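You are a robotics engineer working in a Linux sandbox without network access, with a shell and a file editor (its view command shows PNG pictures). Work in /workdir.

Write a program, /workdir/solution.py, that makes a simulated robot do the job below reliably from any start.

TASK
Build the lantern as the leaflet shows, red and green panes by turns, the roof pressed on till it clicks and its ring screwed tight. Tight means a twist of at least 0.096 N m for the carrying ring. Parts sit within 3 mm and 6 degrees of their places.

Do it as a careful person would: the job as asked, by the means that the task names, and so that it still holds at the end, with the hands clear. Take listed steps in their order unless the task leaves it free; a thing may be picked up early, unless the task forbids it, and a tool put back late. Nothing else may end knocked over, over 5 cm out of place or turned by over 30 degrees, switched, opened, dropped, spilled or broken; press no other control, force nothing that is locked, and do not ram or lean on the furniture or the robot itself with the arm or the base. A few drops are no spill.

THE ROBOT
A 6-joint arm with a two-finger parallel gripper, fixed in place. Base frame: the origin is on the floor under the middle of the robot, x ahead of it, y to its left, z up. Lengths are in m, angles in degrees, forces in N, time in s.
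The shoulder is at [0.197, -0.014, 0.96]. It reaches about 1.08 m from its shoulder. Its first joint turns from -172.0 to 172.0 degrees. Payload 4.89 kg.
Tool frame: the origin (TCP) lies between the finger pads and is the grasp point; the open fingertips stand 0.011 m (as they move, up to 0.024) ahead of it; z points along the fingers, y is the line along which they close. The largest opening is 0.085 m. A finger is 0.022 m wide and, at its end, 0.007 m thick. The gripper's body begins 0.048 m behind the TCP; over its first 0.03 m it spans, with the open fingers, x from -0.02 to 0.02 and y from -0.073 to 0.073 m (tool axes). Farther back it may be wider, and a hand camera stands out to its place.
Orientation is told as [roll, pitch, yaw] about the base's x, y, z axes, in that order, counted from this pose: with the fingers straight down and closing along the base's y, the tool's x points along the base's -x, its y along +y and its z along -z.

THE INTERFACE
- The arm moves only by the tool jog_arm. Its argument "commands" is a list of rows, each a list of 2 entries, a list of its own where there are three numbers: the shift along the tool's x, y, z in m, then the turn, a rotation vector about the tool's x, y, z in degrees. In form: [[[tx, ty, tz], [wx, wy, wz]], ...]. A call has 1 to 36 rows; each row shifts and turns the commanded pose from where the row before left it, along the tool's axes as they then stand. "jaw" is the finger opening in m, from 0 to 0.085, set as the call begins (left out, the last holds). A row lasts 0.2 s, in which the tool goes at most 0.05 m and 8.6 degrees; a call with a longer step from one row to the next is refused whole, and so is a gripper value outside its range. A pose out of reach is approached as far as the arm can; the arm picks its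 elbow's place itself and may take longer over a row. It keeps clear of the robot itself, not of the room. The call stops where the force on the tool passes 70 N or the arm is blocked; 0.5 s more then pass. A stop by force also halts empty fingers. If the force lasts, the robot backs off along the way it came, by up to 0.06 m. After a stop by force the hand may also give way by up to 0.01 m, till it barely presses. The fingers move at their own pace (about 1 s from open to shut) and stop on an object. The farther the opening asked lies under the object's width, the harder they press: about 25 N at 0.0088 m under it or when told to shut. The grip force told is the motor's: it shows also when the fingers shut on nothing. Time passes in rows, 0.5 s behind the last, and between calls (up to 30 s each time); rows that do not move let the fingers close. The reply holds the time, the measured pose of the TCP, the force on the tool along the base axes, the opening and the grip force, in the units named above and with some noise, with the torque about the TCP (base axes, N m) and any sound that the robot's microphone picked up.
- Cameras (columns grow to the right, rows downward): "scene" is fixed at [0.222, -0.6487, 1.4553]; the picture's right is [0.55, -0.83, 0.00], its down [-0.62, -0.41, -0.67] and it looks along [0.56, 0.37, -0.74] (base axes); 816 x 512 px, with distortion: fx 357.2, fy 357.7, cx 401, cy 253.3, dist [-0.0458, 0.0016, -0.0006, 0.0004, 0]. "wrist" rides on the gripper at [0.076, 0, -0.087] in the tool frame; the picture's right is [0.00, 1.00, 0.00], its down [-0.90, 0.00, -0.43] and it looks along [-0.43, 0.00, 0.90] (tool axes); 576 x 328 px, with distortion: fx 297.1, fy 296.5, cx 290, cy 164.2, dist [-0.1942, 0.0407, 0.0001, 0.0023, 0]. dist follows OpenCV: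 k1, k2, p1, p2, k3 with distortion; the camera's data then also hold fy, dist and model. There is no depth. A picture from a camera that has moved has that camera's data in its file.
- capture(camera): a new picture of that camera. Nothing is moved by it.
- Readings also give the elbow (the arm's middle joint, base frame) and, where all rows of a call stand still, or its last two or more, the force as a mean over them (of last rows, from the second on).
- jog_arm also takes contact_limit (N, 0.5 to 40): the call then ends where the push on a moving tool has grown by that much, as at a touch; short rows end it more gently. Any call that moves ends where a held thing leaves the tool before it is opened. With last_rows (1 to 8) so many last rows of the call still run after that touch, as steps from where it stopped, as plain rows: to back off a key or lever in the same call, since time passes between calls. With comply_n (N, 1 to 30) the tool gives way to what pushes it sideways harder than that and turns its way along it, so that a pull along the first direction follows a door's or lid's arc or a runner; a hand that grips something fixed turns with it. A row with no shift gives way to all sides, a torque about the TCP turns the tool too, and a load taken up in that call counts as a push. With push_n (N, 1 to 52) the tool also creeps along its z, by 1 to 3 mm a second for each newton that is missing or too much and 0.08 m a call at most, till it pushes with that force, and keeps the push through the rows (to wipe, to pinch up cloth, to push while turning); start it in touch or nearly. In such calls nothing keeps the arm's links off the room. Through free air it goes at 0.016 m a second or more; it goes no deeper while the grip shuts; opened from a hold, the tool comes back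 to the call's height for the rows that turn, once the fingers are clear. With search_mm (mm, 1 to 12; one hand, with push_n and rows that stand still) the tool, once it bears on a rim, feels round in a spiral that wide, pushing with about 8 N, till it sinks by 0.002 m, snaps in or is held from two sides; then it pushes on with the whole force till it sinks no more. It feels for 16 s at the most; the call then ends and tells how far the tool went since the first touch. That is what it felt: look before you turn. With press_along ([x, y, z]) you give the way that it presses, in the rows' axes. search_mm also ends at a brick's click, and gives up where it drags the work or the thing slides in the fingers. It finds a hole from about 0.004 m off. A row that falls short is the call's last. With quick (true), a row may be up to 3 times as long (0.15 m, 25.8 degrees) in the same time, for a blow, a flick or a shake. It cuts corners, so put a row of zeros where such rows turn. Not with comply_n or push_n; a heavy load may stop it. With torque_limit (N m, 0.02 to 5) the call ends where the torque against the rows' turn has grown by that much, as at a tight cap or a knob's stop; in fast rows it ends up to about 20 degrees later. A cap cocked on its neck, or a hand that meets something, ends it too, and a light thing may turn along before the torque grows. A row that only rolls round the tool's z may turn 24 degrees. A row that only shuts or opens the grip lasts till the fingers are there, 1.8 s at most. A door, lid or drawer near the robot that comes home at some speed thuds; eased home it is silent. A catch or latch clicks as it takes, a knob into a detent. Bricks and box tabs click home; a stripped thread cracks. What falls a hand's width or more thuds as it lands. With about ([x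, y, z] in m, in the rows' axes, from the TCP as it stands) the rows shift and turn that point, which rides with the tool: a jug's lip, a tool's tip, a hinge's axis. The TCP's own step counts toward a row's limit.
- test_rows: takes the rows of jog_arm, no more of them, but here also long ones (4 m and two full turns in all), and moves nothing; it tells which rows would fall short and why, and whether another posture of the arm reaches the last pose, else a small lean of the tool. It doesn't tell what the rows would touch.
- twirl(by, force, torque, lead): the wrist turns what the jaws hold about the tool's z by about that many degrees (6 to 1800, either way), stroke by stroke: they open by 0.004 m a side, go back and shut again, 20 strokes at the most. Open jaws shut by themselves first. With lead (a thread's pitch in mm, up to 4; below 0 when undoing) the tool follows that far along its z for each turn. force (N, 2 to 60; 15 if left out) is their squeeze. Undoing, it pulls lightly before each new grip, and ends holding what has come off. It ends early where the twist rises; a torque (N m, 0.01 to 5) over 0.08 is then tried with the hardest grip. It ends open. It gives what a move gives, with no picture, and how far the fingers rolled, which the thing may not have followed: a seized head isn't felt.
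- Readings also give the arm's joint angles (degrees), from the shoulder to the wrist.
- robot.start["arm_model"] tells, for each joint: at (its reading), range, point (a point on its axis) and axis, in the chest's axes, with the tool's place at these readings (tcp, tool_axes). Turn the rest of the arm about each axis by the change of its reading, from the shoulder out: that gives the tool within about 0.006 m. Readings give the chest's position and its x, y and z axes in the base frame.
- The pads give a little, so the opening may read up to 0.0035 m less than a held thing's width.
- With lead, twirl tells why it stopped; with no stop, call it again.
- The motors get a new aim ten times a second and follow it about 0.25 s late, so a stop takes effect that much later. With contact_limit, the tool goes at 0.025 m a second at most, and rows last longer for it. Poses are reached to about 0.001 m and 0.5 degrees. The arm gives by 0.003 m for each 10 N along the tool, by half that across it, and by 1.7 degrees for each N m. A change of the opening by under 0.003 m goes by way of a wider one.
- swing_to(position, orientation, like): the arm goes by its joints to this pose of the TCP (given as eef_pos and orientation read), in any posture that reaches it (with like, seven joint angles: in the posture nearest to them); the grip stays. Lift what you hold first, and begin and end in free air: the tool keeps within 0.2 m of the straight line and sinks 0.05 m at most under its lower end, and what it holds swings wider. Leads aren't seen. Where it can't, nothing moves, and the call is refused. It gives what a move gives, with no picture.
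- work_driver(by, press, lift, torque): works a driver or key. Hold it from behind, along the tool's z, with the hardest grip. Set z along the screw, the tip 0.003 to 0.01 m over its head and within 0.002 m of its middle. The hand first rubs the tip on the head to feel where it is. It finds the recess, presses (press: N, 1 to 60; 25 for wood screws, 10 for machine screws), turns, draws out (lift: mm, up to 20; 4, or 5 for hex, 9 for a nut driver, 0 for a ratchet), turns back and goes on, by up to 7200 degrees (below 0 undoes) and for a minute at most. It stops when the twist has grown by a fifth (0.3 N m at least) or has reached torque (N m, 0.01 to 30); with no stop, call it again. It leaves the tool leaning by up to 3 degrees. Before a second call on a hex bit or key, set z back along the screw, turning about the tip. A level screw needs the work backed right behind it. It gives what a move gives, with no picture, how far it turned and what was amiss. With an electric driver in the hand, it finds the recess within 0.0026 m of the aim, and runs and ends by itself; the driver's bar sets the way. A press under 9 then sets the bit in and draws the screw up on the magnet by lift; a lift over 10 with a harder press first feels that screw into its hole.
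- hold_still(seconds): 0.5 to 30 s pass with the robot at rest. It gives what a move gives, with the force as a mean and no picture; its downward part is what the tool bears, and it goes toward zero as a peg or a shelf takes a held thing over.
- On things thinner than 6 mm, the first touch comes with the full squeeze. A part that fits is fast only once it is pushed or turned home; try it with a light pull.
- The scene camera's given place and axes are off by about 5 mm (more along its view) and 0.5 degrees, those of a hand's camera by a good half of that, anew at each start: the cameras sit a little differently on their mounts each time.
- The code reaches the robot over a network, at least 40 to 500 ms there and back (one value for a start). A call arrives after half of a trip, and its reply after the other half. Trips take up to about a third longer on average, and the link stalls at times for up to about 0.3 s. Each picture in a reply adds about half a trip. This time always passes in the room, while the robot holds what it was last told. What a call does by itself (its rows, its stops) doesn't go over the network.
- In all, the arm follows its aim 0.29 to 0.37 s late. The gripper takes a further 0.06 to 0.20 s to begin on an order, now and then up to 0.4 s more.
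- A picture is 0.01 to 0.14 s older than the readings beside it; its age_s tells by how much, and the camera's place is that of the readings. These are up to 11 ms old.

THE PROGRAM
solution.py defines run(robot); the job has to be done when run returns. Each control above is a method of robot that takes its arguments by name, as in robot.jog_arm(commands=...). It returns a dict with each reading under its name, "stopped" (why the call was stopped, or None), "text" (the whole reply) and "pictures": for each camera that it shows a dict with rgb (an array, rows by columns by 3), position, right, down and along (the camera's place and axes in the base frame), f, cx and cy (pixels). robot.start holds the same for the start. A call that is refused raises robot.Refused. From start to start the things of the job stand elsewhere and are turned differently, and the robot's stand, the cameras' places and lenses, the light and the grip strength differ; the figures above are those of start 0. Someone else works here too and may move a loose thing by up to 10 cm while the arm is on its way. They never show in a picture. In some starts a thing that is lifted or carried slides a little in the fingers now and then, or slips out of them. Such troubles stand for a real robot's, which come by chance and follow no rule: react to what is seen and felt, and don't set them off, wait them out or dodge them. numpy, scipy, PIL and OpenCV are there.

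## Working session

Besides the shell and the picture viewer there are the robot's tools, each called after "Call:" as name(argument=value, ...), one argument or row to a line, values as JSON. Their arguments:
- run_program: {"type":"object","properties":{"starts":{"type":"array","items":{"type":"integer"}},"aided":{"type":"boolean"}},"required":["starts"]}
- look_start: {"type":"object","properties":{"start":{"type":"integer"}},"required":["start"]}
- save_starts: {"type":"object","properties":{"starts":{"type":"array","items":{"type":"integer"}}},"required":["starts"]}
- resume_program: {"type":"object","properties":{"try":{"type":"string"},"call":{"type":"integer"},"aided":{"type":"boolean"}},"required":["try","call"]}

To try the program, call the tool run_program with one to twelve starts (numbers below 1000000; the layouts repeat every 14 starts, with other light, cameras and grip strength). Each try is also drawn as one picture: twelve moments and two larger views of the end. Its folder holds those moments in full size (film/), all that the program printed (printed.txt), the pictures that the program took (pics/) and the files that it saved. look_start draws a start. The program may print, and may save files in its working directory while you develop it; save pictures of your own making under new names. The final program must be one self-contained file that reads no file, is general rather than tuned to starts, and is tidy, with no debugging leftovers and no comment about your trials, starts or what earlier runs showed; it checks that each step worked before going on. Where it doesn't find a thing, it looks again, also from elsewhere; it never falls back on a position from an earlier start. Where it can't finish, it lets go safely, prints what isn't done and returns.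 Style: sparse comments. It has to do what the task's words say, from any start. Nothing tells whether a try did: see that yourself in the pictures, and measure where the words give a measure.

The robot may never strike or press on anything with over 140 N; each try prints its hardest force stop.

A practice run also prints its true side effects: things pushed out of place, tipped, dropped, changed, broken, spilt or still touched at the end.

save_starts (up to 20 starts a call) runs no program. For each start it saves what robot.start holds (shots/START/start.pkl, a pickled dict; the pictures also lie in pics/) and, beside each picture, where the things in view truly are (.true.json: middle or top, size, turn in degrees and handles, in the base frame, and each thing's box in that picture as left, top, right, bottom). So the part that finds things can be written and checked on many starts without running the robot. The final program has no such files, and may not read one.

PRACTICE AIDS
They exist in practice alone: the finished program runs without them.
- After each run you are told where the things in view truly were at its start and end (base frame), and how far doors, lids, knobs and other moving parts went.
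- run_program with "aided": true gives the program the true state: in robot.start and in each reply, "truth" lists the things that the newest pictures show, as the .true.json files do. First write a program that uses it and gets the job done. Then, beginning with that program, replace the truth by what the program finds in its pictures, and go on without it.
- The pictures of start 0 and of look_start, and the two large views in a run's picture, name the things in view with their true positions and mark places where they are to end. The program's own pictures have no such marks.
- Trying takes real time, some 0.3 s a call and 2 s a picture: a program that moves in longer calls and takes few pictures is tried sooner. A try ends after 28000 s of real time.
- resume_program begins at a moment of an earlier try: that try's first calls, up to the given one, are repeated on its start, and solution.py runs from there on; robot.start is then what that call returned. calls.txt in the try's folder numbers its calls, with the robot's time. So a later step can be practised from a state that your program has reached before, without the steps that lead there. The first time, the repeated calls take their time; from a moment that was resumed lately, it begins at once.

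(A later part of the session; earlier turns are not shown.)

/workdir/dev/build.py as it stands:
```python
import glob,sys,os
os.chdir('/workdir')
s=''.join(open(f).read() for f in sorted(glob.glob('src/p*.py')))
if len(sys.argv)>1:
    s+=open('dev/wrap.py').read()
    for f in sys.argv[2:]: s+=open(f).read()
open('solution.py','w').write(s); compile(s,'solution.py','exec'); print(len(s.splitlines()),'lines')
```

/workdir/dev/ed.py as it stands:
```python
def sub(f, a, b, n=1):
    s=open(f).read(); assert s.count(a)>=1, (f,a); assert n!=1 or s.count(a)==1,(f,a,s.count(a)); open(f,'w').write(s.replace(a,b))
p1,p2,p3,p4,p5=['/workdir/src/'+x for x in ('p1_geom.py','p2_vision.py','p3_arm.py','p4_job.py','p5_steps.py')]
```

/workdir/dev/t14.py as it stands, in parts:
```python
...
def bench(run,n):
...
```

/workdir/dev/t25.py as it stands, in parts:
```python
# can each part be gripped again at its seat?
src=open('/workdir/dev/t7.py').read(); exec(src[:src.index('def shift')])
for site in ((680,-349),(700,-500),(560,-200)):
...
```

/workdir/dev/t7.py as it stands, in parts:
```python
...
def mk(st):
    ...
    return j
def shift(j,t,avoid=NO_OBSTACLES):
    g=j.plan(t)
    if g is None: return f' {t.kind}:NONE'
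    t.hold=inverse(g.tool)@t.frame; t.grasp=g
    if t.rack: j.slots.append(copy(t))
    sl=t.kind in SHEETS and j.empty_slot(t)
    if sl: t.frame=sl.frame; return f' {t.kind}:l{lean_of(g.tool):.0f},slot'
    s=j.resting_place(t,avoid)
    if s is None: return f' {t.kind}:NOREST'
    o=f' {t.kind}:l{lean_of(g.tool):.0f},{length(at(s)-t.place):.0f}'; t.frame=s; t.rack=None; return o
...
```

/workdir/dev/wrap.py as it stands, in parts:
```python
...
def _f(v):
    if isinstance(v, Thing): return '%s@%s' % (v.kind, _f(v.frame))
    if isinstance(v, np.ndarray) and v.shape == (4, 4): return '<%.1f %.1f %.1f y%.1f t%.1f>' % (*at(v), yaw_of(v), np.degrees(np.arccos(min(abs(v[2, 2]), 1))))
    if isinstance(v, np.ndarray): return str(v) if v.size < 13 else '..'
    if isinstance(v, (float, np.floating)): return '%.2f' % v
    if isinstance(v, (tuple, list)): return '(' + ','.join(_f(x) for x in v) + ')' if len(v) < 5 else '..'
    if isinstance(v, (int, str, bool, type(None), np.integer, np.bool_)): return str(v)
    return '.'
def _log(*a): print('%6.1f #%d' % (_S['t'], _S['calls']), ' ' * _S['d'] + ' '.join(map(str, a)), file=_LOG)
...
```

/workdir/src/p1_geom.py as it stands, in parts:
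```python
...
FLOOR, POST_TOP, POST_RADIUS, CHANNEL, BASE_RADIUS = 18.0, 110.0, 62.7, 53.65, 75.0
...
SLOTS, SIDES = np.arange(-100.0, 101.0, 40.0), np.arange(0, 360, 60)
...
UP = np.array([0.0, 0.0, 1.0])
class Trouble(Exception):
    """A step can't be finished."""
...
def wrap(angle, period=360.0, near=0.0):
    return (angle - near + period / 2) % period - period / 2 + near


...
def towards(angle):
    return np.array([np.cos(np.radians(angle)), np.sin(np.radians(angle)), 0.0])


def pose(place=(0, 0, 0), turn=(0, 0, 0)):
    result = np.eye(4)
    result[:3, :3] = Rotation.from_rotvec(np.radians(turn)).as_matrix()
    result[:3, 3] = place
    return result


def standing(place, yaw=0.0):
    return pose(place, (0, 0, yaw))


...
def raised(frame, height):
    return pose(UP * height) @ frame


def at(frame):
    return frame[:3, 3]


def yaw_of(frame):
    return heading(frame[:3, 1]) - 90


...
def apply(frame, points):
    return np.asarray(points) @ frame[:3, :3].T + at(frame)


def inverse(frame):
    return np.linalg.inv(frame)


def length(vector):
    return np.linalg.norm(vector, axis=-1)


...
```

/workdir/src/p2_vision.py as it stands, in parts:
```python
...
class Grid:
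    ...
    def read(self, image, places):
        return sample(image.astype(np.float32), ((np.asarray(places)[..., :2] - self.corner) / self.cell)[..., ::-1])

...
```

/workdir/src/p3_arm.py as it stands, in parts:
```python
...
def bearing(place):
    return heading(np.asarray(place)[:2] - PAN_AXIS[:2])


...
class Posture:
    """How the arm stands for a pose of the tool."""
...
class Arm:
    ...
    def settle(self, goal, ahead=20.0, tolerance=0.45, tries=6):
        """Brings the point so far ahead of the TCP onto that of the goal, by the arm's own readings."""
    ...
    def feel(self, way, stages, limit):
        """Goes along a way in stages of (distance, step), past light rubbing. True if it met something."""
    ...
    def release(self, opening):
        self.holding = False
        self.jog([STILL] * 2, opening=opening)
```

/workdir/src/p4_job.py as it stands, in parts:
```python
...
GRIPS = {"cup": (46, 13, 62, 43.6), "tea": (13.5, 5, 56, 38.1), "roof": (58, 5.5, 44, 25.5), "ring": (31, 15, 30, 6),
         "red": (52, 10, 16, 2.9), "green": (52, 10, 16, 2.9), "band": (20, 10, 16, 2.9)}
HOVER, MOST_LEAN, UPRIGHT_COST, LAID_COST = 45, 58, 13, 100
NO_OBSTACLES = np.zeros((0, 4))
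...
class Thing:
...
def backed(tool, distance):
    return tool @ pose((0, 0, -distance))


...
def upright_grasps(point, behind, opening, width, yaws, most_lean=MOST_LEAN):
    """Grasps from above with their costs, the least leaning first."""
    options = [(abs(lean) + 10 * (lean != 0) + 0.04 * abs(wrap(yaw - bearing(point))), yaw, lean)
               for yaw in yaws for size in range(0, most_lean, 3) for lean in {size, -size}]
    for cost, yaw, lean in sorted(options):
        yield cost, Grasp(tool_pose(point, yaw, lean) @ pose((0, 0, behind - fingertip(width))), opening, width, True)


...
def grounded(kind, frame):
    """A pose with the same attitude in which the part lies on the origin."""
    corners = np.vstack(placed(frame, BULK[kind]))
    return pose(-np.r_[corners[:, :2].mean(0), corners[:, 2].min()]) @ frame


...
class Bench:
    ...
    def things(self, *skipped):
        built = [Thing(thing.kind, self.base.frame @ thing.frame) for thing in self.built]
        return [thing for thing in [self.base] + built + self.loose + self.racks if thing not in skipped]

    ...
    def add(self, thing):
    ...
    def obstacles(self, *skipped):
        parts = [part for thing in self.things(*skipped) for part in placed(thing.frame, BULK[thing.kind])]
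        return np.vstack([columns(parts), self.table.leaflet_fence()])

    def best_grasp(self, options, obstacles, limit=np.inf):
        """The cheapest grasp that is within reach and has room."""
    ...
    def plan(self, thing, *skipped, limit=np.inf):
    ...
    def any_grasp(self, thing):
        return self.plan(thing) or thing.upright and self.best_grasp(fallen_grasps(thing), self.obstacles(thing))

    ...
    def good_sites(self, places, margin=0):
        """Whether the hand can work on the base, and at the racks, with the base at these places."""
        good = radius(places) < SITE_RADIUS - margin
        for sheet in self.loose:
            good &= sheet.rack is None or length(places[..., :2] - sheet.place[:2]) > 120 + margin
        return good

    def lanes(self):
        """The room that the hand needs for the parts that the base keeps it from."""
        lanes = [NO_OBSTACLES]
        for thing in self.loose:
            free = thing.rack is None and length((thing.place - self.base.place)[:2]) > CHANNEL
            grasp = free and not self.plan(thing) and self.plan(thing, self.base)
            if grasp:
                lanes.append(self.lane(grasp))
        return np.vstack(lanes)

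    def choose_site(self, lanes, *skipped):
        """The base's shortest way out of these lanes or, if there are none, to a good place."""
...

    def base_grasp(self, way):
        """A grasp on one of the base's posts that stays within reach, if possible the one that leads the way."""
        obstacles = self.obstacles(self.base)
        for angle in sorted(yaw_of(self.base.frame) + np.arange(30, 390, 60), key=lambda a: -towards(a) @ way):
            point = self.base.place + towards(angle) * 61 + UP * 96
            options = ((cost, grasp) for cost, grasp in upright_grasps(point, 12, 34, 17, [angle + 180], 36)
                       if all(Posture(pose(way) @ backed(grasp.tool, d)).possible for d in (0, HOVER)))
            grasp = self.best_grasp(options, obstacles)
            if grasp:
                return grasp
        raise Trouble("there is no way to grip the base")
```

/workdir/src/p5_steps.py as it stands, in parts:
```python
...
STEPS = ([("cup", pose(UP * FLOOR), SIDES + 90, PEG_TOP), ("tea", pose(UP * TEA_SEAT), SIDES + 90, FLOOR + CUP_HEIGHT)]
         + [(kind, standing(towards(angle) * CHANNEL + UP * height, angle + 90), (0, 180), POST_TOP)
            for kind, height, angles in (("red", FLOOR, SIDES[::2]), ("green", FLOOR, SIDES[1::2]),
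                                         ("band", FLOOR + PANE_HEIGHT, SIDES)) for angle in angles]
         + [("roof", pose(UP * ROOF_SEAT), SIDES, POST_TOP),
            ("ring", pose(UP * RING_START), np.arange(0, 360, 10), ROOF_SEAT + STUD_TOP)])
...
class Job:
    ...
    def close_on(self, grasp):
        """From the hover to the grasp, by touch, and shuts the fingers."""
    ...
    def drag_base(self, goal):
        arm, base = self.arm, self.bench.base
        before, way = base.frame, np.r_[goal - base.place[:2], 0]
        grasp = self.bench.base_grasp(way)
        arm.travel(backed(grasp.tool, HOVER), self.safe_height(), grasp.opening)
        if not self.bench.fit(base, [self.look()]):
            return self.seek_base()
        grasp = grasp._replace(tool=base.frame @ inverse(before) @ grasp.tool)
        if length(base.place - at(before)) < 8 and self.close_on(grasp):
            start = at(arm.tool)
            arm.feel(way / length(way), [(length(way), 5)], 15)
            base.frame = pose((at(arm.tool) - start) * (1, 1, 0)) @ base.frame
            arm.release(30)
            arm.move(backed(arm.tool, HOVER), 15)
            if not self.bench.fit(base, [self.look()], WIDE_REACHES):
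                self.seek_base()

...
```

Call:
run_program(
  starts=[2,4,8,9,10,11,12,13],
  aided=true,
)

```text
start 2: the program ran to its end; ended at 1152 s after 591 calls; force stops 0; side effects: none; picture: runs/035_start2/film.png
truly, at the start (base frame, m): lantern base middle [0.99, -0.31, 0.795], turned 56.0 degrees; red glass pane middle [0.983, -0.035, 0.779], turned -45.0 degrees; red glass pane middle [0.955, -0.064, 0.779], turned -45.0 degrees; green glass pane middle [0.926, -0.092, 0.779], turned -45.0 degrees; red glass pane middle [0.898, -0.12, 0.779], turned -45.0 degrees; green glass pane middle [0.87, -0.149, 0.779], turned -45.0 degrees; green glass pane middle [0.841, -0.177, 0.779], turned -45.0 degrees; pierced band middle [0.601, -0.417, 0.762], turned -45.0 degrees; pierced band middle [0.573, -0.445, 0.762], turned -45.0 degrees; pierced band middle [0.544, -0.474, 0.762], turned -45.0 degrees; pierced band middle [0.516, -0.502, 0.762], turned -45.0 degrees; pierced band middle [0.488, -0.53, 0.762], turned -45.0 degrees; pierced band middle [0.46, -0.559, 0.762], turned -45.0 degrees; candle cup middle [0.83, -0.519, 0.765], turned 117.0 degrees; tea light middle [0.833, -0.386, 0.748], turned -167.0 degrees; lantern roof middle [0.66, -0.639, 0.777], turned 98.0 degrees
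truly, at the end (base frame, m): lantern base middle [0.802, -0.329, 0.795], turned 17.0 degrees; red glass pane middle [0.762, -0.292, 0.789], turned 47.0 degrees; green glass pane middle [0.751, -0.345, 0.789], turned -73.0 degrees; green glass pane middle [0.814, -0.277, 0.789], turned -13.0 degrees; pierced band middle [0.762, -0.293, 0.834], turned 47.0 degrees; pierced band middle [0.813, -0.276, 0.834], turned -13.0 degrees; lantern roof middle [0.802, -0.329, 0.879], turned 138.0 degrees; carrying ring middle [0.801, -0.329, 0.933], turned 152.0 degrees

start 4: the program ran to its end; ended at 1588 s after 705 calls; force stops 0; side effects: none; picture: runs/035_start4/film.png
truly, at the start (base frame, m): lantern base middle [0.834, -0.338, 0.795], turned 50.0 degrees; red glass pane middle [0.877, 0.0, 0.779], turned -45.0 degrees; red glass pane middle [0.849, -0.028, 0.779], turned -45.0 degrees; green glass pane middle [0.82, -0.057, 0.779], turned -45.0 degrees; red glass pane middle [0.792, -0.085, 0.779], turned -45.0 degrees; green glass pane middle [0.764, -0.113, 0.779], turned -45.0 degrees; green glass pane middle [0.735, -0.141, 0.779], turned -45.0 degrees; pierced band middle [0.495, -0.382, 0.762], turned -45.0 degrees; pierced band middle [0.467, -0.41, 0.762], turned -45.0 degrees; pierced band middle [0.438, -0.438, 0.762], turned -45.0 degrees; pierced band middle [0.41, -0.467, 0.762], turned -45.0 degrees; pierced band middle [0.382, -0.495, 0.762], turned -45.0 degrees; pierced band middle [0.354, -0.523, 0.762], turned -45.0 degrees; candle cup middle [0.909, -0.077, 0.765], turned 53.0 degrees; tea light middle [0.508, -0.242, 0.748], turned -136.0 degrees; lantern roof middle [0.582, -0.639, 0.777], turned -68.0 degrees
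truly, at the end (base frame, m): lantern base middle [0.802, -0.359, 0.795], turned 52.0 degrees; red glass pane middle [0.748, -0.352, 0.789], turned -98.0 degrees; red glass pane middle [0.835, -0.316, 0.789], turned 142.0 degrees; green glass pane middle [0.781, -0.309, 0.789], turned 22.0 degrees; pierced band middle [0.782, -0.309, 0.834], turned 22.0 degrees; pierced band middle [0.749, -0.351, 0.834], turned 82.0 degrees; lantern roof middle [0.802, -0.359, 0.879], turned -68.0 degrees; carrying ring middle [0.802, -0.359, 0.933], turned 147.0 degrees; leaflet middle [1.017, -0.566, 0.873], turned -135.0 degrees

start 8: the program ran to its end; ended at 999 s after 498 calls; force stops 0; side effects: none; picture: runs/035_start8/film.png
truly, at the start (base frame, m): lantern base middle [0.758, -0.332, 0.795], turned -63.0 degrees; red glass pane middle [0.912, -0.035, 0.779], turned -45.0 degrees; red glass pane middle [0.884, -0.064, 0.779], turned -45.0 degrees; green glass pane middle [0.856, -0.092, 0.779], turned -45.0 degrees; red glass pane middle [0.827, -0.12, 0.779], turned -45.0 degrees; green glass pane middle [0.799, -0.148, 0.779], turned -45.0 degrees; green glass pane middle [0.771, -0.177, 0.779], turned -45.0 degrees; pierced band middle [0.53, -0.417, 0.762], turned -45.0 degrees; pierced band middle [0.502, -0.445, 0.762], turned -45.0 degrees; pierced band middle [0.474, -0.474, 0.762], turned -45.0 degrees; pierced band middle [0.445, -0.502, 0.762], turned -45.0 degrees; pierced band middle [0.417, -0.53, 0.762], turned -45.0 degrees; pierced band middle [0.389, -0.559, 0.762], turned -45.0 degrees; candle cup middle [0.914, -0.24, 0.765], turned 131.0 degrees; tea light middle [0.682, -0.23, 0.748], turned 138.0 degrees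; lantern roof middle [0.65, -0.507, 0.777], turned -71.0 degrees
truly, at the end (base frame, m): lantern base middle [0.758, -0.332, 0.795], turned -63.0 degrees; red glass pane middle [0.734, -0.284, 0.789], turned 27.0 degrees; green glass pane middle [0.704, -0.329, 0.789], turned -94.0 degrees; green glass pane middle [0.787, -0.287, 0.789], turned -33.0 degrees; pierced band middle [0.734, -0.284, 0.834], turned 26.0 degrees; pierced band middle [0.704, -0.328, 0.834], turned -93.0 degrees; lantern roof middle [0.758, -0.332, 0.879], turned -64.0 degrees; carrying ring middle [0.758, -0.332, 0.933], turned 151.0 degrees; leaflet middle [0.91, -0.632, 0.873], turned -140.0 degrees

start 9: the program ran to its end; ended at 1647 s after 765 calls; force stops 0; side effects: none; picture: runs/035_start9/film.png
truly, at the start (base frame, m): lantern base middle [0.748, -0.218, 0.795], turned 151.0 degrees; red glass pane middle [1.018, 0.071, 0.779], turned -45.0 degrees; red glass pane middle [0.99, 0.042, 0.779], turned -45.0 degrees; green glass pane middle [0.962, 0.014, 0.779], turned -45.0 degrees; red glass pane middle [0.933, -0.014, 0.779], turned -45.0 degrees; green glass pane middle [0.905, -0.042, 0.779], turned -45.0 degrees; green glass pane middle [0.877, -0.071, 0.779], turned -45.0 degrees; pierced band middle [0.636, -0.311, 0.762], turned -45.0 degrees; pierced band middle [0.608, -0.339, 0.762], turned -45.0 degrees; pierced band middle [0.58, -0.368, 0.762], turned -45.0 degrees; pierced band middle [0.552, -0.396, 0.762], turned -45.0 degrees; pierced band middle [0.523, -0.424, 0.762], turned -45.0 degrees; pierced band middle [0.495, -0.453, 0.762], turned -45.0 degrees; candle cup middle [0.896, -0.425, 0.765], turned -104.0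 degrees; tea light middle [0.911, -0.247, 0.748], turned 19.0 degrees; lantern roof middle [0.711, -0.488, 0.777], turned -150.0 degrees
truly, at the end (base frame, m): lantern base middle [0.816, -0.207, 0.795], turned 174.0 degrees; red glass pane middle [0.837, -0.256, 0.789], turned 24.0 degrees; red glass pane middle [0.848, -0.164, 0.789], turned -36.0 degrees; green glass pane middle [0.87, -0.214, 0.789], turned -96.0 degrees; red glass pane middle [0.763, -0.202, 0.789], turned 84.0 degrees; green glass pane middle [0.784, -0.251, 0.789], turned -36.0 degrees; green glass pane middle [0.795, -0.158, 0.789], turned 24.0 degrees; pierced band middle [0.893, -0.216, 0.741], turned -98.0 degrees; pierced band middle [0.837, -0.256, 0.834], turned 24.0 degrees; pierced band middle [0.784, -0.25, 0.834], turned -36.0 degrees; pierced band middle [0.763, -0.201, 0.834], turned -96.0 degrees; pierced band middle [0.795, -0.158, 0.834], turned 24.0 degrees; pierced band middle [0.848, -0.164, 0.834], turned -36.0 degrees; candle cup middle [0.816, -0.207, 0.783], turned -49.0 degrees; tea light middle [0.817, -0.207, 0.809], turned 28.0 degrees; lantern roof middle [0.711, -0.488, 0.777], turned -150.0 degrees
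Stopped: there is no way to grip the base. Not fitted: pierced band, roof, carrying ring.

start 10: the program ran to its end; ended at 942 s after 518 calls; force stops 0; side effects: none; picture: runs/035_start10/film.png
truly, at the start (base frame, m): lantern base middle [0.618, -0.238, 0.795], turned -33.0 degrees; red glass pane middle [0.841, -0.035, 0.779], turned -45.0 degrees; red glass pane middle [0.813, -0.064, 0.779], turned -45.0 degrees; green glass pane middle [0.785, -0.092, 0.779], turned -45.0 degrees; red glass pane middle [0.757, -0.12, 0.779], turned -45.0 degrees; green glass pane middle [0.728, -0.148, 0.779], turned -45.0 degrees; green glass pane middle [0.7, -0.177, 0.779], turned -45.0 degrees; pierced band middle [0.46, -0.417, 0.762], turned -45.0 degrees; pierced band middle [0.431, -0.445, 0.762], turned -45.0 degrees; pierced band middle [0.403, -0.474, 0.762], turned -45.0 degrees; pierced band middle [0.375, -0.502, 0.762], turned -45.0 degrees; pierced band middle [0.346, -0.53, 0.762], turned -45.0 degrees; pierced band middle [0.318, -0.559, 0.762], turned -45.0 degrees; candle cup middle [0.883, -0.182, 0.765], turned 113.0 degrees; tea light middle [0.802, 0.014, 0.748], turned -141.0 degrees; lantern roof middle [0.598, -0.537, 0.777], turned 167.0 degrees
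truly, at the end (base frame, m): lantern base middle [0.604, -0.257, 0.795], turned -43.0 degrees; red glass pane middle [0.565, -0.22, 0.789], turned 47.0 degrees; green glass pane middle [0.616, -0.204, 0.789], turned -12.0 degrees; pierced band middle [0.615, -0.204, 0.834], turned -13.0 degrees; pierced band middle [0.565, -0.22, 0.834], turned 47.0 degrees; lantern roof middle [0.604, -0.257, 0.879], turned -163.0 degrees; carrying ring middle [0.604, -0.257, 0.933], turned -36.0 degrees

start 11: the program ran to its end; ended at 1864 s after 655 calls; force stops 0; side effects: none; picture: runs/035_start11/film.png
truly, at the start (base frame, m): lantern base middle [0.807, -0.208, 0.795], turned 92.0 degrees; red glass pane middle [0.912, 0.106, 0.779], turned -45.0 degrees; red glass pane middle [0.884, 0.078, 0.779], turned -45.0 degrees; green glass pane middle [0.856, 0.049, 0.779], turned -45.0 degrees; red glass pane middle [0.827, 0.021, 0.779], turned -45.0 degrees; green glass pane middle [0.799, -0.007, 0.779], turned -45.0 degrees; green glass pane middle [0.771, -0.035, 0.779], turned -45.0 degrees; pierced band middle [0.53, -0.276, 0.762], turned -45.0 degrees; pierced band middle [0.502, -0.304, 0.762], turned -45.0 degrees; pierced band middle [0.474, -0.332, 0.762], turned -45.0 degrees; pierced band middle [0.445, -0.361, 0.762], turned -45.0 degrees; pierced band middle [0.417, -0.389, 0.762], turned -45.0 degrees; pierced band middle [0.389, -0.417, 0.762], turned -45.0 degrees; candle cup middle [0.659, -0.392, 0.765], turned -144.0 degrees; tea light middle [1.037, 0.06, 0.748], turned 75.0 degrees; lantern roof middle [0.634, -0.598, 0.777], turned 60.0 degrees
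truly, at the end (base frame, m): lantern base middle [0.753, -0.216, 0.795], turned 117.0 degrees; red glass pane middle [0.724, -0.261, 0.789], turned -33.0 degrees; red glass pane middle [0.807, -0.22, 0.789], turned -93.0 degrees; green glass pane middle [0.777, -0.264, 0.789], turned 27.0 degrees; red glass pane middle [0.729, -0.168, 0.789], turned 27.0 degrees; green glass pane middle [0.699, -0.213, 0.789], turned -93.0 degrees; green glass pane middle [0.783, -0.171, 0.789], turned -33.0 degrees; pierced band middle [0.795, -0.297, 0.741], turned 17.0 degrees; pierced band middle [0.724, -0.261, 0.834], turned -33.0 degrees; pierced band middle [0.73, -0.168, 0.834], turned 26.0 degrees; pierced band middle [0.807, -0.219, 0.834], turned -93.0 degrees; pierced band middle [0.782, -0.171, 0.834], turned -33.0 degrees; pierced band middle [0.7, -0.213, 0.834], turned -93.0 degrees; candle cup middle [0.754, -0.216, 0.783], turned -78.0 degrees; tea light middle [0.753, -0.216, 0.809], turned -32.0 degrees; lantern roof middle [0.634, -0.598, 0.777], turned 60.0 degrees
Stopped: could not fit the pierced band. Not fitted: pierced band, roof, carrying ring.

start 12: the program ran to its end; ended at 1261 s after 689 calls; force stops 0; side effects: none; picture: runs/035_start12/film.png
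truly, at the start (base frame, m): lantern base middle [0.75, -0.146, 0.795], turned 3.0 degrees; red glass pane middle [1.018, 0.071, 0.779], turned -45.0 degrees; red glass pane middle [0.99, 0.042, 0.779], turned -45.0 degrees; green glass pane middle [0.962, 0.014, 0.779], turned -45.0 degrees; red glass pane middle [0.933, -0.014, 0.779], turned -45.0 degrees; green glass pane middle [0.905, -0.042, 0.779], turned -45.0 degrees; green glass pane middle [0.877, -0.071, 0.779], turned -45.0 degrees; pierced band middle [0.636, -0.311, 0.762], turned -45.0 degrees; pierced band middle [0.608, -0.339, 0.762], turned -45.0 degrees; pierced band middle [0.58, -0.368, 0.762], turned -45.0 degrees; pierced band middle [0.552, -0.396, 0.762], turned -45.0 degrees; pierced band middle [0.523, -0.424, 0.762], turned -45.0 degrees; pierced band middle [0.495, -0.453, 0.762], turned -45.0 degrees; candle cup middle [0.929, -0.266, 0.765], turned 127.0 degrees; tea light middle [0.95, -0.158, 0.748], turned -144.0 degrees; lantern roof middle [0.693, -0.456, 0.777], turned 123.0 degrees
truly, at the end (base frame, m): lantern base middle [0.75, -0.146, 0.795], turned 3.0 degrees; red glass pane middle [0.726, -0.194, 0.789], turned -27.0 degrees; green glass pane middle [0.696, -0.149, 0.789], turned -87.0 degrees; pierced band middle [0.725, -0.194, 0.834], turned -27.0 degrees; pierced band middle [0.696, -0.149, 0.834], turned -87.0 degrees; lantern roof middle [0.75, -0.146, 0.879], turned 123.0 degrees; carrying ring middle [0.75, -0.146, 0.933], turned -17.0 degrees

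start 13: the program ran to its end; ended at 1402 s after 706 calls; force stops 0; side effects: none; picture: runs/035_start13/film.png
truly, at the start (base frame, m): lantern base middle [0.765, -0.3, 0.795], turned 117.0 degrees; red glass pane middle [0.912, 0.035, 0.779], turned -45.0 degrees; red glass pane middle [0.884, 0.007, 0.779], turned -45.0 degrees; green glass pane middle [0.856, -0.021, 0.779], turned -45.0 degrees; red glass pane middle [0.827, -0.05, 0.779], turned -45.0 degrees; green glass pane middle [0.799, -0.078, 0.779], turned -45.0 degrees; green glass pane middle [0.771, -0.106, 0.779], turned -45.0 degrees; pierced band middle [0.53, -0.346, 0.762], turned -45.0 degrees; pierced band middle [0.502, -0.375, 0.762], turned -45.0 degrees; pierced band middle [0.474, -0.403, 0.762], turned -45.0 degrees; pierced band middle [0.445, -0.431, 0.762], turned -45.0 degrees; pierced band middle [0.417, -0.46, 0.762], turned -45.0 degrees; pierced band middle [0.389, -0.488, 0.762], turned -45.0 degrees; candle cup middle [0.91, -0.163, 0.765], turned -86.0 degrees; tea light middle [1.013, 0.057, 0.748], turned 161.0 degrees; lantern roof middle [0.582, -0.582, 0.777], turned 4.0 degrees
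truly, at the end (base frame, m): lantern base middle [0.655, -0.251, 0.795], turned 108.0 degrees; red glass pane middle [0.638, -0.199, 0.789], turned 19.0 degrees; green glass pane middle [0.602, -0.239, 0.789], turned -102.0 degrees; green glass pane middle [0.691, -0.211, 0.789], turned -42.0 degrees; pierced band middle [0.602, -0.239, 0.834], turned -102.0 degrees; pierced band middle [0.69, -0.21, 0.834], turned -42.0 degrees; pierced band middle [0.638, -0.2, 0.834], turned 18.0 degrees; lantern roof middle [0.655, -0.251, 0.879], turned -12.0 degrees; carrying ring middle [0.654, -0.25, 0.933], turned 151.0 degrees
```

```bash
cd /workdir; cat > dev/seq.sh <<'EOF'
#!/bin/bash
for d in "$@"; do echo "== $d"; grep -E "DROP|SKIP|sheet_shows|>find|>install|>drag|close_on.*False|[ ]!" /workdir/runs/$d/log.txt | grep -v -E '!take|!deliver|shows.*True' | sed -E 's/ +/ /g; s/>install ([a-z]*).*/>\1/; s/sheet_shows .*->/shows/; s/close_on.*->/close_on/; s/^ ?([0-9]+)\.[0-9] #[0-9]+/\1/; s/<.*//; s/@.*//; s/!grip Lost the fingers.*//; s/there is //' | awk 'NF>1' | tr '\n' ';' | cut -c1-${W:-1700}; echo; done
EOF
chmod +x dev/seq.sh; dev/seq.sh 035_start{2,4,8,9,10,11,12,13}
```

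```text
== 035_start2
52 >drag_base [ 814.27 -303.11];99 >drag_base [ 802.27 -327.11];138 >cup;197 >tea;223 >red;249 >red;281 >red;341 DROP red beside ;344 shows False ;358 close_on False ;358 >find red;396 close_on True ;479 SKIP doubt red;493 >green;520 DROP green beside ;523 shows False ;534 close_on False ;534 >find green;588 close_on True ;640 >green;678 >green;711 SKIP doubt green;723 >band;757 >band;785 SKIP doubt band;798 >band;826 >band;858 >band;874 >find band;928 >band;962 >roof;994 >ring;

== 035_start4
24 >drag_base [ 801.92 -338.83];124 >cup;124 >drag_base [ 789.92 -362.83];182 !sight Lost it isn't where it stood;182 !grip Lost it isn't where it stood;182 >find cup;248 close_on True ;273 >find cup;317 close_on True ;371 >tea;406 >red;430 DROP red beside ;433 shows False ;447 close_on False ;447 >find red;512 close_on True ;562 >red;595 SKIP doubt red;610 >red;649 >green;680 >green;718 >green;750 >band;787 >band;810 DROP band beside ;813 shows False ;824 close_on False ;824 >find band;866 close_on True ;911 close_on False ;911 >find band;952 close_on True ;1003 >band;1029 DROP band beside ;1032 shows False ;1045 close_on False ;1045 >find band;1086 close_on True ;1138 >band;1173 >band;1209 >band;1248 >roof;1277 >ring;1301 >find ring;1349 close_on True ;1354 !set_down Lost it slipped out of the fingers;1356 >find ring;1399 close_on True ;

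== 035_start8
49 >cup;81 >tea;117 >red;149 >red;188 >red;227 >green;275 SKIP doubt green;291 >green;319 SKIP doubt green;332 >green;363 >band;390 DROP band beside ;393 shows False ;405 close_on False ;405 >find band;460 close_on False ;460 >find band;506 close_on True ;527 >find band;568 close_on True ;621 >band;649 >band;685 >band;722 >band;753 SKIP doubt band;767 >band;799 >roof;830 >ring;

== 035_start9
45 >cup;100 DROP cup over seat ;119 >tea;151 >red;176 DROP red beside ;179 shows False ;193 close_on False ;193 >find red;212 >drag_base [ 778.17 -339.06];351 >red;376 close_on False ;376 >find red;430 close_on True ;457 >find red;507 close_on True ;538 !sight Lost it isn't where it stood;538 !grip Lost it isn't where it stood;538 >find red;580 close_on True ;618 close_on False ;618 >find red;667 close_on True ;693 >find red;735 close_on True ;762 !sight Lost it isn't where it stood;762 !grip Lost it isn't where it stood;762 >find red;804 close_on True ;881 SKIP doubt red;897 >red;961 >green;996 SKIP doubt green;1011 >green;1044 >green;1071 DROP green beside ;1074 shows False ;1089 close_on False ;1089 >find green;1113 >drag_base [ 790.17 -183.06];1226 close_on False ;1226 >find green;1272 close_on True ;1299 >find green;1340 close_on True ;1396 >band;1423 >band;1451 >band;1484 SKIP doubt band;1498 >band;1530 >band;1556 >band;1582 DROP band beside ;1584 shows False ;1594 close_on False ;1594 >find band;1613 >drag_base [ 766.17 -207.06];1613 !drag_base Trouble no way to grip the base;1613 !install Trouble no way to grip the base;

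== 035_start10
19 >drag_base [ 597.94 -255. ];66 >cup;96 >tea;117 DROP tea over seat ;133 >red;166 >red;206 >red;238 >green;271 >green;301 >green;329 >band;367 >band;396 >band;426 >band;461 SKIP doubt band;475 >band;503 >band;532 DROP band beside ;534 shows False ;547 close_on False ;547 >find band;594 close_on False ;594 >find band;642 close_on True ;659 >find band;708 close_on True ;757 >roof;785 >ring;

== 035_start11
87 >cup;119 DROP cup over seat ;143 >tea;212 >red;244 DROP red beside ;247 shows False ;265 close_on False ;265 >find red;283 >drag_base [ 752.52 -241.51];414 >red;436 close_on False ;436 >find red;484 close_on True ;506 >find red;549 close_on True ;615 >red;661 SKIP doubt red;677 >green;712 >green;754 SKIP doubt green;773 >green;818 >band;863 >band;904 >band;950 >band;990 >band;1031 >band;1061 DROP band beside ;1064 shows False ;1077 close_on False ;1077 >find band;1099 !grip Lost no way to grip the pierced band;1099 >find band;1153 !grip Lost no way to grip the pierced band;1153 >find band;1209 !grip Lost no way to grip the pierced band;1209 >find band;1263 !grip Lost no way to grip the pierced band;1263 >find band;1315 !grip Lost no way to grip the pierced band;1315 >find band;1370 !grip Lost no way to grip the pierced band;1370 >find band;1424 !grip Lost no way to grip the pierced band;1424 >find band;1476 !grip Lost no way to grip the pierced band;1476 >find band;1532 !grip Lost no way to grip the pierced band;1532 >find band;1586 !grip Lost no way to grip the pierced band;1586 >find band;1638 !grip Lost no way to grip the pierced band;1638 >find band;1693 !grip Lost no way to grip the pierced band;1693 >find band;1747 !grip Lost no way to grip the pierced band;1747 >find band;1799 !grip Lost no way to grip the pierced band;1799 >find band;1855 !install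 Trouble could not fit the pierced band;

== 035_start12
51 >cup;80 DROP cup over seat ;98 >tea;121 DROP tea over seat ;140 >red;179 >red;237 SKIP doubt red;253 >red;330 SKIP doubt red;346 >green;384 SKIP doubt green;398 >green;437 SKIP doubt green;452 >green;484 >band;526 SKIP doubt band;543 >band;578 SKIP doubt band;594 >band;629 >band;662 >band;690 DROP band beside ;692 shows False ;707 close_on False ;707 >find band;755 close_on True ;805 >band;840 DROP band beside ;842 shows False ;855 close_on False ;855 >find band;905 close_on True ;928 >find band;977 close_on True ;1032 SKIP doubt band;1050 >roof;1085 >ring;

== 035_start13
44 >cup;82 >tea;134 DROP tea over seat ;154 >red;181 DROP red beside ;184 shows False ;196 close_on False ;196 >find red;213 >drag_base [ 706.12 -303.15];321 >red;338 close_on False ;338 >find red;383 close_on True ;399 >find red;437 close_on True ;485 >red;526 SKIP doubt red;540 >green;569 >green;608 >green;637 >band;661 DROP band beside ;664 shows False ;676 close_on False ;676 >find band;694 >drag_base [ 646.12 -255.15];727 close_on False ;727 >drag_base [ 646.12 -255.15];805 >band;839 >band;869 DROP band beside ;871 shows False ;883 close_on False ;883 >find band;927 close_on True ;980 SKIP doubt band;997 >band;1027 SKIP doubt band;1041 >band;1069 >band;1084 close_on True ;1100 >find band;1147 close_on True ;1194 SKIP doubt band;1210 >roof;1240 >ring;
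```

```bash
cd /workdir && python3 - <<'EOF'
exec(open('dev/ed.py').read())
sub(p4,"for thing in self.built]\n        return [thing for","for thing in self.built if thing not in skipped]\n        return [thing for")
sub(p4,"and self.plan(thing, self.base)\n","and self.plan(thing, self.base, *self.built)\n")
s=open(p4).read(); i=s.index("    def base_grasp")
s=s[:i]+'''    def base_grasp(self, way):
        """A grasp that stays within reach: on a post, if possible the one that leads the way, or else on a pane."""
        holds = [(self.base, self.base.place + towards(angle) * 61 + UP * 96, 12, 34, 17, [angle + 180])
                 for angle in sorted(yaw_of(self.base.frame) + SIDES + 30, key=lambda a: -towards(a) @ way)]
        for pane in (thing for thing in self.built if thing.kind in ("red", "green")):
            frame, (height, *sizes) = self.base.frame @ pane.frame, GRIPS[pane.kind]
            holds.append((pane, apply(frame, UP * height), *sizes, yaw_of(frame) + np.array([0, 180])))
        for thing, *hold in holds:
            options = ((cost, grasp) for cost, grasp in upright_grasps(*hold, 36)
                       if all(Posture(pose(way) @ backed(grasp.tool, d)).possible for d in (0, HOVER)))
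            grasp = self.best_grasp(options, self.obstacles(thing))
            if grasp:
                return grasp
        raise Trouble("there is no way to grip the base")
'''
open(p4,'w').write(s)
sub(p5,"arm.release(30)","arm.release(grasp.width + 13)")
EOF
cat > dev/t27.py <<'EOF'
# a band flat beside a lantern that has n bands: can the planner get at it?
src=open('/workdir/dev/t7.py').read(); exec(src[:src.index('def shift')])
rnd=np.random.default_rng(int(sys.argv[1])); res={}
for case in range(40):
    st=rnd.integers(14); j=mk(st); n=rnd.integers(3,6)
    if not j.good_sites(j.base.place):
        j.loose=[t for t in j.loose if t.kind not in('cup','tea')]
        j.base.frame=standing([*j.choose_site(NO_OBSTACLES)[-1],740],0)
    j.base.frame=standing(j.base.place,rnd.uniform(0,60))
    for kind,local,turns,rim in STEPS[:8+n]:
        t=next((t for t in j.loose if t.kind==kind),None)
        if t is None: t=Thing(kind); j.loose.append(t)
        t.frame=j.base.frame@local; j.add(t)
    a=yaw_of(j.base.frame)+60*n; t=next(t for t in j.loose if t.kind=='band'); t.rack=None
    t.frame=standing(j.base.place+towards(a)*rnd.uniform(80,100),a+90+rnd.uniform(-15,15))@grounded('band',pose(turn=(90,0,0)))
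    out=''
    try:
        for k in range(6):
            lanes=j.lanes()
            if j.good_sites(j.base.place) and not len(lanes): break
            p=j.choose_site(lanes); g=j.base_grasp(np.r_[p[-1]-p[0],0]); out+=f' drag{length(p[-1]-p[0]):.0f}w{g.width:.0f}'
            j.base.frame=standing([*p[-1],740],yaw_of(j.base.frame))
            if j.plan(t) : break
        out+=' ok' if j.any_grasp(t) else ' NONE'
    except Trouble as e: out+=' '+str(e)
    if out!=' ok': print(st,n,out)
EOF
python3 dev/build.py; for k in 1 2; do python3 dev/t27.py $k > /tmp/t27_$k.txt 2>&1 & done; wait; cat /tmp/t27_*.txt
```

```text
1756 lines
9 4  drag91w17 ok
5 3  drag70w17 ok
4 5  drag103w3 ok
3 5  there is no room for the base within reach
5 5  drag108w3 ok
11 5  drag109w3 ok
4 5  drag96w3 ok
1 5  drag97w3 ok
1 5  drag109w3 ok
13 5  drag101w3 ok
6 5  drag123w3 ok
1 5  drag99w3 ok
3 5  there is no room for the base within reach
11 5  drag100w3 ok
8 5  drag95w3 ok
1 5  drag99w3 ok
```

```bash
cd /workdir && cat > dev/x_last.py <<'EOF'
# the last band is let go beside its channel, on the side away from the robot
_X = {'done': False}
_lower, _install0 = Job.lower_into, Job.install
def _install3(self, kind, *a):
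    base = self.bench.base
    if kind == 'cup': base.frame = standing(base.place, wrap(yaw_of(base.frame), 60, bearing(base.place) + 60))
    return _install0(self, kind, *a)
def _lower2(self, seat, entry):
    thing, arm = self.held, self.arm
    if not _X['done'] and len(self.bench.built) == 13 and length((at(seat) - self.bench.base.place)[:2]) < 60:
        _X['done'] = True
        out = (at(seat) - self.bench.base.place) * (1, 1, 0) / CHANNEL
        arm.settle(raised(pose(out * 9) @ seat @ inverse(thing.hold), entry + 9), length(at(thing.hold)))
        arm.feel(-UP, [(entry + 9, 4)], 4)
        _log('DROP', thing.kind, 'beside', _f(arm.tool @ thing.hold))
        return True
    return _lower(self, seat, entry)
Job.lower_into, Job.install = _lower2, _install3
EOF
python3 dev/build.py dev dev/x_last.py
```

```text
1857 lines
```

Call:
run_program(
  starts=[1,3,5,8,9,11],
  aided=true,
)

```text
start 1: the program ran to its end; ended at 1095 s after 575 calls; force stops 0; side effects: none; picture: runs/036_start1/film.png
truly, at the start (base frame, m): lantern base middle [0.838, -0.272, 0.795], turned -133.0 degrees; red glass pane middle [0.983, 0.035, 0.779], turned -45.0 degrees; red glass pane middle [0.955, 0.007, 0.779], turned -45.0 degrees; green glass pane middle [0.926, -0.021, 0.779], turned -45.0 degrees; red glass pane middle [0.898, -0.05, 0.779], turned -45.0 degrees; green glass pane middle [0.87, -0.078, 0.779], turned -45.0 degrees; green glass pane middle [0.841, -0.106, 0.779], turned -45.0 degrees; pierced band middle [0.601, -0.346, 0.762], turned -45.0 degrees; pierced band middle [0.573, -0.375, 0.762], turned -45.0 degrees; pierced band middle [0.544, -0.403, 0.762], turned -45.0 degrees; pierced band middle [0.516, -0.431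, 0.762], turned -45.0 degrees; pierced band middle [0.488, -0.46, 0.762], turned -45.0 degrees; pierced band middle [0.46, -0.488, 0.762], turned -45.0 degrees; candle cup middle [1.008, -0.034, 0.765], turned 44.0 degrees; tea light middle [1.064, -0.084, 0.748], turned -134.0 degrees; lantern roof middle [0.722, -0.455, 0.777], turned 28.0 degrees
truly, at the end (base frame, m): lantern base middle [0.782, -0.267, 0.795], turned -132.0 degrees; red glass pane middle [0.73, -0.255, 0.789], turned -102.0 degrees; green glass pane middle [0.767, -0.215, 0.789], turned 18.0 degrees; pierced band middle [0.73, -0.255, 0.834], turned -102.0 degrees; pierced band middle [0.767, -0.216, 0.834], turned 18.0 degrees; lantern roof middle [0.782, -0.267, 0.879], turned 47.0 degrees; carrying ring middle [0.782, -0.267, 0.933], turned -83.0 degrees

start 3: the program ran to its end; ended at 1107 s after 617 calls; force stops 0; side effects: none; picture: runs/036_start3/film.png
truly, at the start (base frame, m): lantern base middle [0.867, -0.318, 0.795], turned 122.0 degrees; red glass pane middle [1.018, 0.0, 0.779], turned -45.0 degrees; red glass pane middle [0.99, -0.028, 0.779], turned -45.0 degrees; green glass pane middle [0.962, -0.057, 0.779], turned -45.0 degrees; red glass pane middle [0.933, -0.085, 0.779], turned -45.0 degrees; green glass pane middle [0.905, -0.113, 0.779], turned -45.0 degrees; green glass pane middle [0.877, -0.141, 0.779], turned -45.0 degrees; pierced band middle [0.636, -0.382, 0.762], turned -45.0 degrees; pierced band middle [0.608, -0.41, 0.762], turned -45.0 degrees; pierced band middle [0.58, -0.438, 0.762], turned -45.0 degrees; pierced band middle [0.552, -0.467, 0.762], turned -45.0 degrees; pierced band middle [0.523, -0.495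, 0.762], turned -45.0 degrees; pierced band middle [0.495, -0.523, 0.762], turned -45.0 degrees; candle cup middle [1.119, -0.122, 0.765], turned 23.0 degrees; tea light middle [0.976, -0.178, 0.748], turned 123.0 degrees; lantern roof middle [0.729, -0.568, 0.777], turned -129.0 degrees
truly, at the end (base frame, m): lantern base middle [0.823, -0.296, 0.795], turned 58.0 degrees; red glass pane middle [0.769, -0.294, 0.789], turned -92.0 degrees; green glass pane middle [0.794, -0.342, 0.789], turned -32.0 degrees; pierced band middle [0.769, -0.294, 0.834], turned -92.0 degrees; pierced band middle [0.794, -0.341, 0.834], turned -32.0 degrees; lantern roof middle [0.823, -0.296, 0.879], turned -122.0 degrees; carrying ring middle [0.823, -0.296, 0.933], turned -30.0 degrees; leaflet middle [1.15, -0.526, 0.873], turned -124.0 degrees

start 5: the program ran to its end; ended at 1213 s after 616 calls; force stops 0; side effects: none; picture: runs/036_start5/film.png
truly, at the start (base frame, m): lantern base middle [0.874, -0.329, 0.795], turned 91.0 degrees; red glass pane middle [1.018, 0.071, 0.779], turned -45.0 degrees; red glass pane middle [0.99, 0.042, 0.779], turned -45.0 degrees; green glass pane middle [0.962, 0.014, 0.779], turned -45.0 degrees; red glass pane middle [0.933, -0.014, 0.779], turned -45.0 degrees; green glass pane middle [0.905, -0.042, 0.779], turned -45.0 degrees; green glass pane middle [0.877, -0.071, 0.779], turned -45.0 degrees; pierced band middle [0.636, -0.311, 0.762], turned -45.0 degrees; pierced band middle [0.608, -0.339, 0.762], turned -45.0 degrees; pierced band middle [0.58, -0.368, 0.762], turned -45.0 degrees; pierced band middle [0.552, -0.396, 0.762], turned -45.0 degrees; pierced band middle [0.523, -0.424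, 0.762], turned -45.0 degrees; pierced band middle [0.495, -0.453, 0.762], turned -45.0 degrees; candle cup middle [0.796, -0.196, 0.765], turned -33.0 degrees; tea light middle [0.972, -0.116, 0.748], turned -51.0 degrees; lantern roof middle [0.735, -0.478, 0.777], turned 23.0 degrees
truly, at the end (base frame, m): lantern base middle [0.801, -0.287, 0.795], turned 71.0 degrees; red glass pane middle [0.766, -0.248, 0.789], turned 41.0 degrees; green glass pane middle [0.749, -0.298, 0.789], turned -79.0 degrees; green glass pane middle [0.819, -0.237, 0.789], turned -19.0 degrees; pierced band middle [0.749, -0.298, 0.834], turned -79.0 degrees; pierced band middle [0.766, -0.248, 0.834], turned 41.0 degrees; pierced band middle [0.819, -0.237, 0.834], turned -18.0 degrees; lantern roof middle [0.801, -0.287, 0.879], turned 11.0 degrees; carrying ring middle [0.802, -0.288, 0.933], turned -25.0 degrees; leaflet middle [1.105, -0.521, 0.873], turned -133.0 degrees

start 8: the program ran to its end; ended at 949 s after 470 calls; force stops 0; side effects: none; picture: runs/036_start8/film.png
truly, at the start (base frame, m): lantern base middle [0.758, -0.332, 0.795], turned -63.0 degrees; red glass pane middle [0.912, -0.035, 0.779], turned -45.0 degrees; red glass pane middle [0.884, -0.064, 0.779], turned -45.0 degrees; green glass pane middle [0.856, -0.092, 0.779], turned -45.0 degrees; red glass pane middle [0.827, -0.12, 0.779], turned -45.0 degrees; green glass pane middle [0.799, -0.148, 0.779], turned -45.0 degrees; green glass pane middle [0.771, -0.177, 0.779], turned -45.0 degrees; pierced band middle [0.53, -0.417, 0.762], turned -45.0 degrees; pierced band middle [0.502, -0.445, 0.762], turned -45.0 degrees; pierced band middle [0.474, -0.474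, 0.762], turned -45.0 degrees; pierced band middle [0.445, -0.502, 0.762], turned -45.0 degrees; pierced band middle [0.417, -0.53, 0.762], turned -45.0 degrees; pierced band middle [0.389, -0.559, 0.762], turned -45.0 degrees; candle cup middle [0.914, -0.24, 0.765], turned 131.0 degrees; tea light middle [0.682, -0.23, 0.748], turned 138.0 degrees; lantern roof middle [0.65, -0.507, 0.777], turned -71.0 degrees
truly, at the end (base frame, m): lantern base middle [0.758, -0.332, 0.795], turned -63.0 degrees; red glass pane middle [0.704, -0.329, 0.789], turned -93.0 degrees; red glass pane middle [0.787, -0.287, 0.789], turned -34.0 degrees; green glass pane middle [0.734, -0.284, 0.789], turned 27.0 degrees; pierced band middle [0.734, -0.284, 0.834], turned 27.0 degrees; pierced band middle [0.704, -0.328, 0.834], turned -93.0 degrees; lantern roof middle [0.758, -0.332, 0.879], turned -64.0 degrees; carrying ring middle [0.758, -0.332, 0.933], turned 148.0 degrees; leaflet middle [0.91, -0.632, 0.873], turned -140.0 degrees

start 9: the program ran to its end; ended at 654 s after 361 calls; force stops 0; side effects: none; picture: runs/036_start9/film.png
truly, at the start (base frame, m): lantern base middle [0.748, -0.218, 0.795], turned 151.0 degrees; red glass pane middle [1.018, 0.071, 0.779], turned -45.0 degrees; red glass pane middle [0.99, 0.042, 0.779], turned -45.0 degrees; green glass pane middle [0.962, 0.014, 0.779], turned -45.0 degrees; red glass pane middle [0.933, -0.014, 0.779], turned -45.0 degrees; green glass pane middle [0.905, -0.042, 0.779], turned -45.0 degrees; green glass pane middle [0.877, -0.071, 0.779], turned -45.0 degrees; pierced band middle [0.636, -0.311, 0.762], turned -45.0 degrees; pierced band middle [0.608, -0.339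, 0.762], turned -45.0 degrees; pierced band middle [0.58, -0.368, 0.762], turned -45.0 degrees; pierced band middle [0.552, -0.396, 0.762], turned -45.0 degrees; pierced band middle [0.523, -0.424, 0.762], turned -45.0 degrees; pierced band middle [0.495, -0.453, 0.762], turned -45.0 degrees; candle cup middle [0.896, -0.425, 0.765], turned -104.0 degrees; tea light middle [0.911, -0.247, 0.748], turned 19.0 degrees; lantern roof middle [0.711, -0.488, 0.777], turned -150.0 degrees
truly, at the end (base frame, m): lantern base middle [0.746, -0.217, 0.795], turned 152.0 degrees; red glass pane middle [0.748, -0.271, 0.789], turned 2.0 degrees; red glass pane middle [0.699, -0.192, 0.789], turned 62.0 degrees; green glass pane middle [0.794, -0.242, 0.789], turned 62.0 degrees; red glass pane middle [0.792, -0.189, 0.789], turned -58.0 degrees; green glass pane middle [0.701, -0.246, 0.789], turned -58.0 degrees; green glass pane middle [0.745, -0.164, 0.789], turned 2.0 degrees; pierced band middle [0.814, -0.259, 0.741], turned -119.0 degrees; pierced band middle [0.748, -0.271, 0.834], turned 2.0 degrees; pierced band middle [0.701, -0.246, 0.834], turned -58.0 degrees; pierced band middle [0.699, -0.192, 0.834], turned 63.0 degrees; pierced band middle [0.745, -0.164, 0.834], turned 2.0 degrees; pierced band middle [0.792, -0.189, 0.834], turned -58.0 degrees; candle cup middle [0.746, -0.218, 0.783], turned -74.0 degrees; tea light middle [0.746, -0.218, 0.809], turned 8.0 degrees; lantern roof middle [0.711, -0.488, 0.777], turned -150.0 degrees
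Stopped: there is no room for the base within reach. Not fitted: pierced band, roof, carrying ring.

start 11: the program ran to its end; ended at 1245 s after 573 calls; force stops 0; side effects: none; picture: runs/036_start11/film.png
truly, at the start (base frame, m): lantern base middle [0.807, -0.208, 0.795], turned 92.0 degrees; red glass pane middle [0.912, 0.106, 0.779], turned -45.0 degrees; red glass pane middle [0.884, 0.078, 0.779], turned -45.0 degrees; green glass pane middle [0.856, 0.049, 0.779], turned -45.0 degrees; red glass pane middle [0.827, 0.021, 0.779], turned -45.0 degrees; green glass pane middle [0.799, -0.007, 0.779], turned -45.0 degrees; green glass pane middle [0.771, -0.035, 0.779], turned -45.0 degrees; pierced band middle [0.53, -0.276, 0.762], turned -45.0 degrees; pierced band middle [0.502, -0.304, 0.762], turned -45.0 degrees; pierced band middle [0.474, -0.332, 0.762], turned -45.0 degrees; pierced band middle [0.445, -0.361, 0.762], turned -45.0 degrees; pierced band middle [0.417, -0.389, 0.762], turned -45.0 degrees; pierced band middle [0.389, -0.417, 0.762], turned -45.0 degrees; candle cup middle [0.659, -0.392, 0.765], turned -144.0 degrees; tea light middle [1.037, 0.06, 0.748], turned 75.0 degrees; lantern roof middle [0.634, -0.598, 0.777], turned 60.0 degrees
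truly, at the end (base frame, m): lantern base middle [0.707, -0.25, 0.795], turned 90.0 degrees; red glass pane middle [0.661, -0.223, 0.789], turned 60.0 degrees; green glass pane middle [0.661, -0.277, 0.789], turned -60.0 degrees; green glass pane middle [0.708, -0.196, 0.789], turned 0.0 degrees; pierced band middle [0.661, -0.223, 0.834], turned 60.0 degrees; pierced band middle [0.708, -0.196, 0.834], turned 0.0 degrees; lantern roof middle [0.707, -0.25, 0.879], turned 90.0 degrees; carrying ring middle [0.707, -0.25, 0.933], turned 157.0 degrees; leaflet middle [0.966, -0.384, 0.873], turned -132.0 degrees
```

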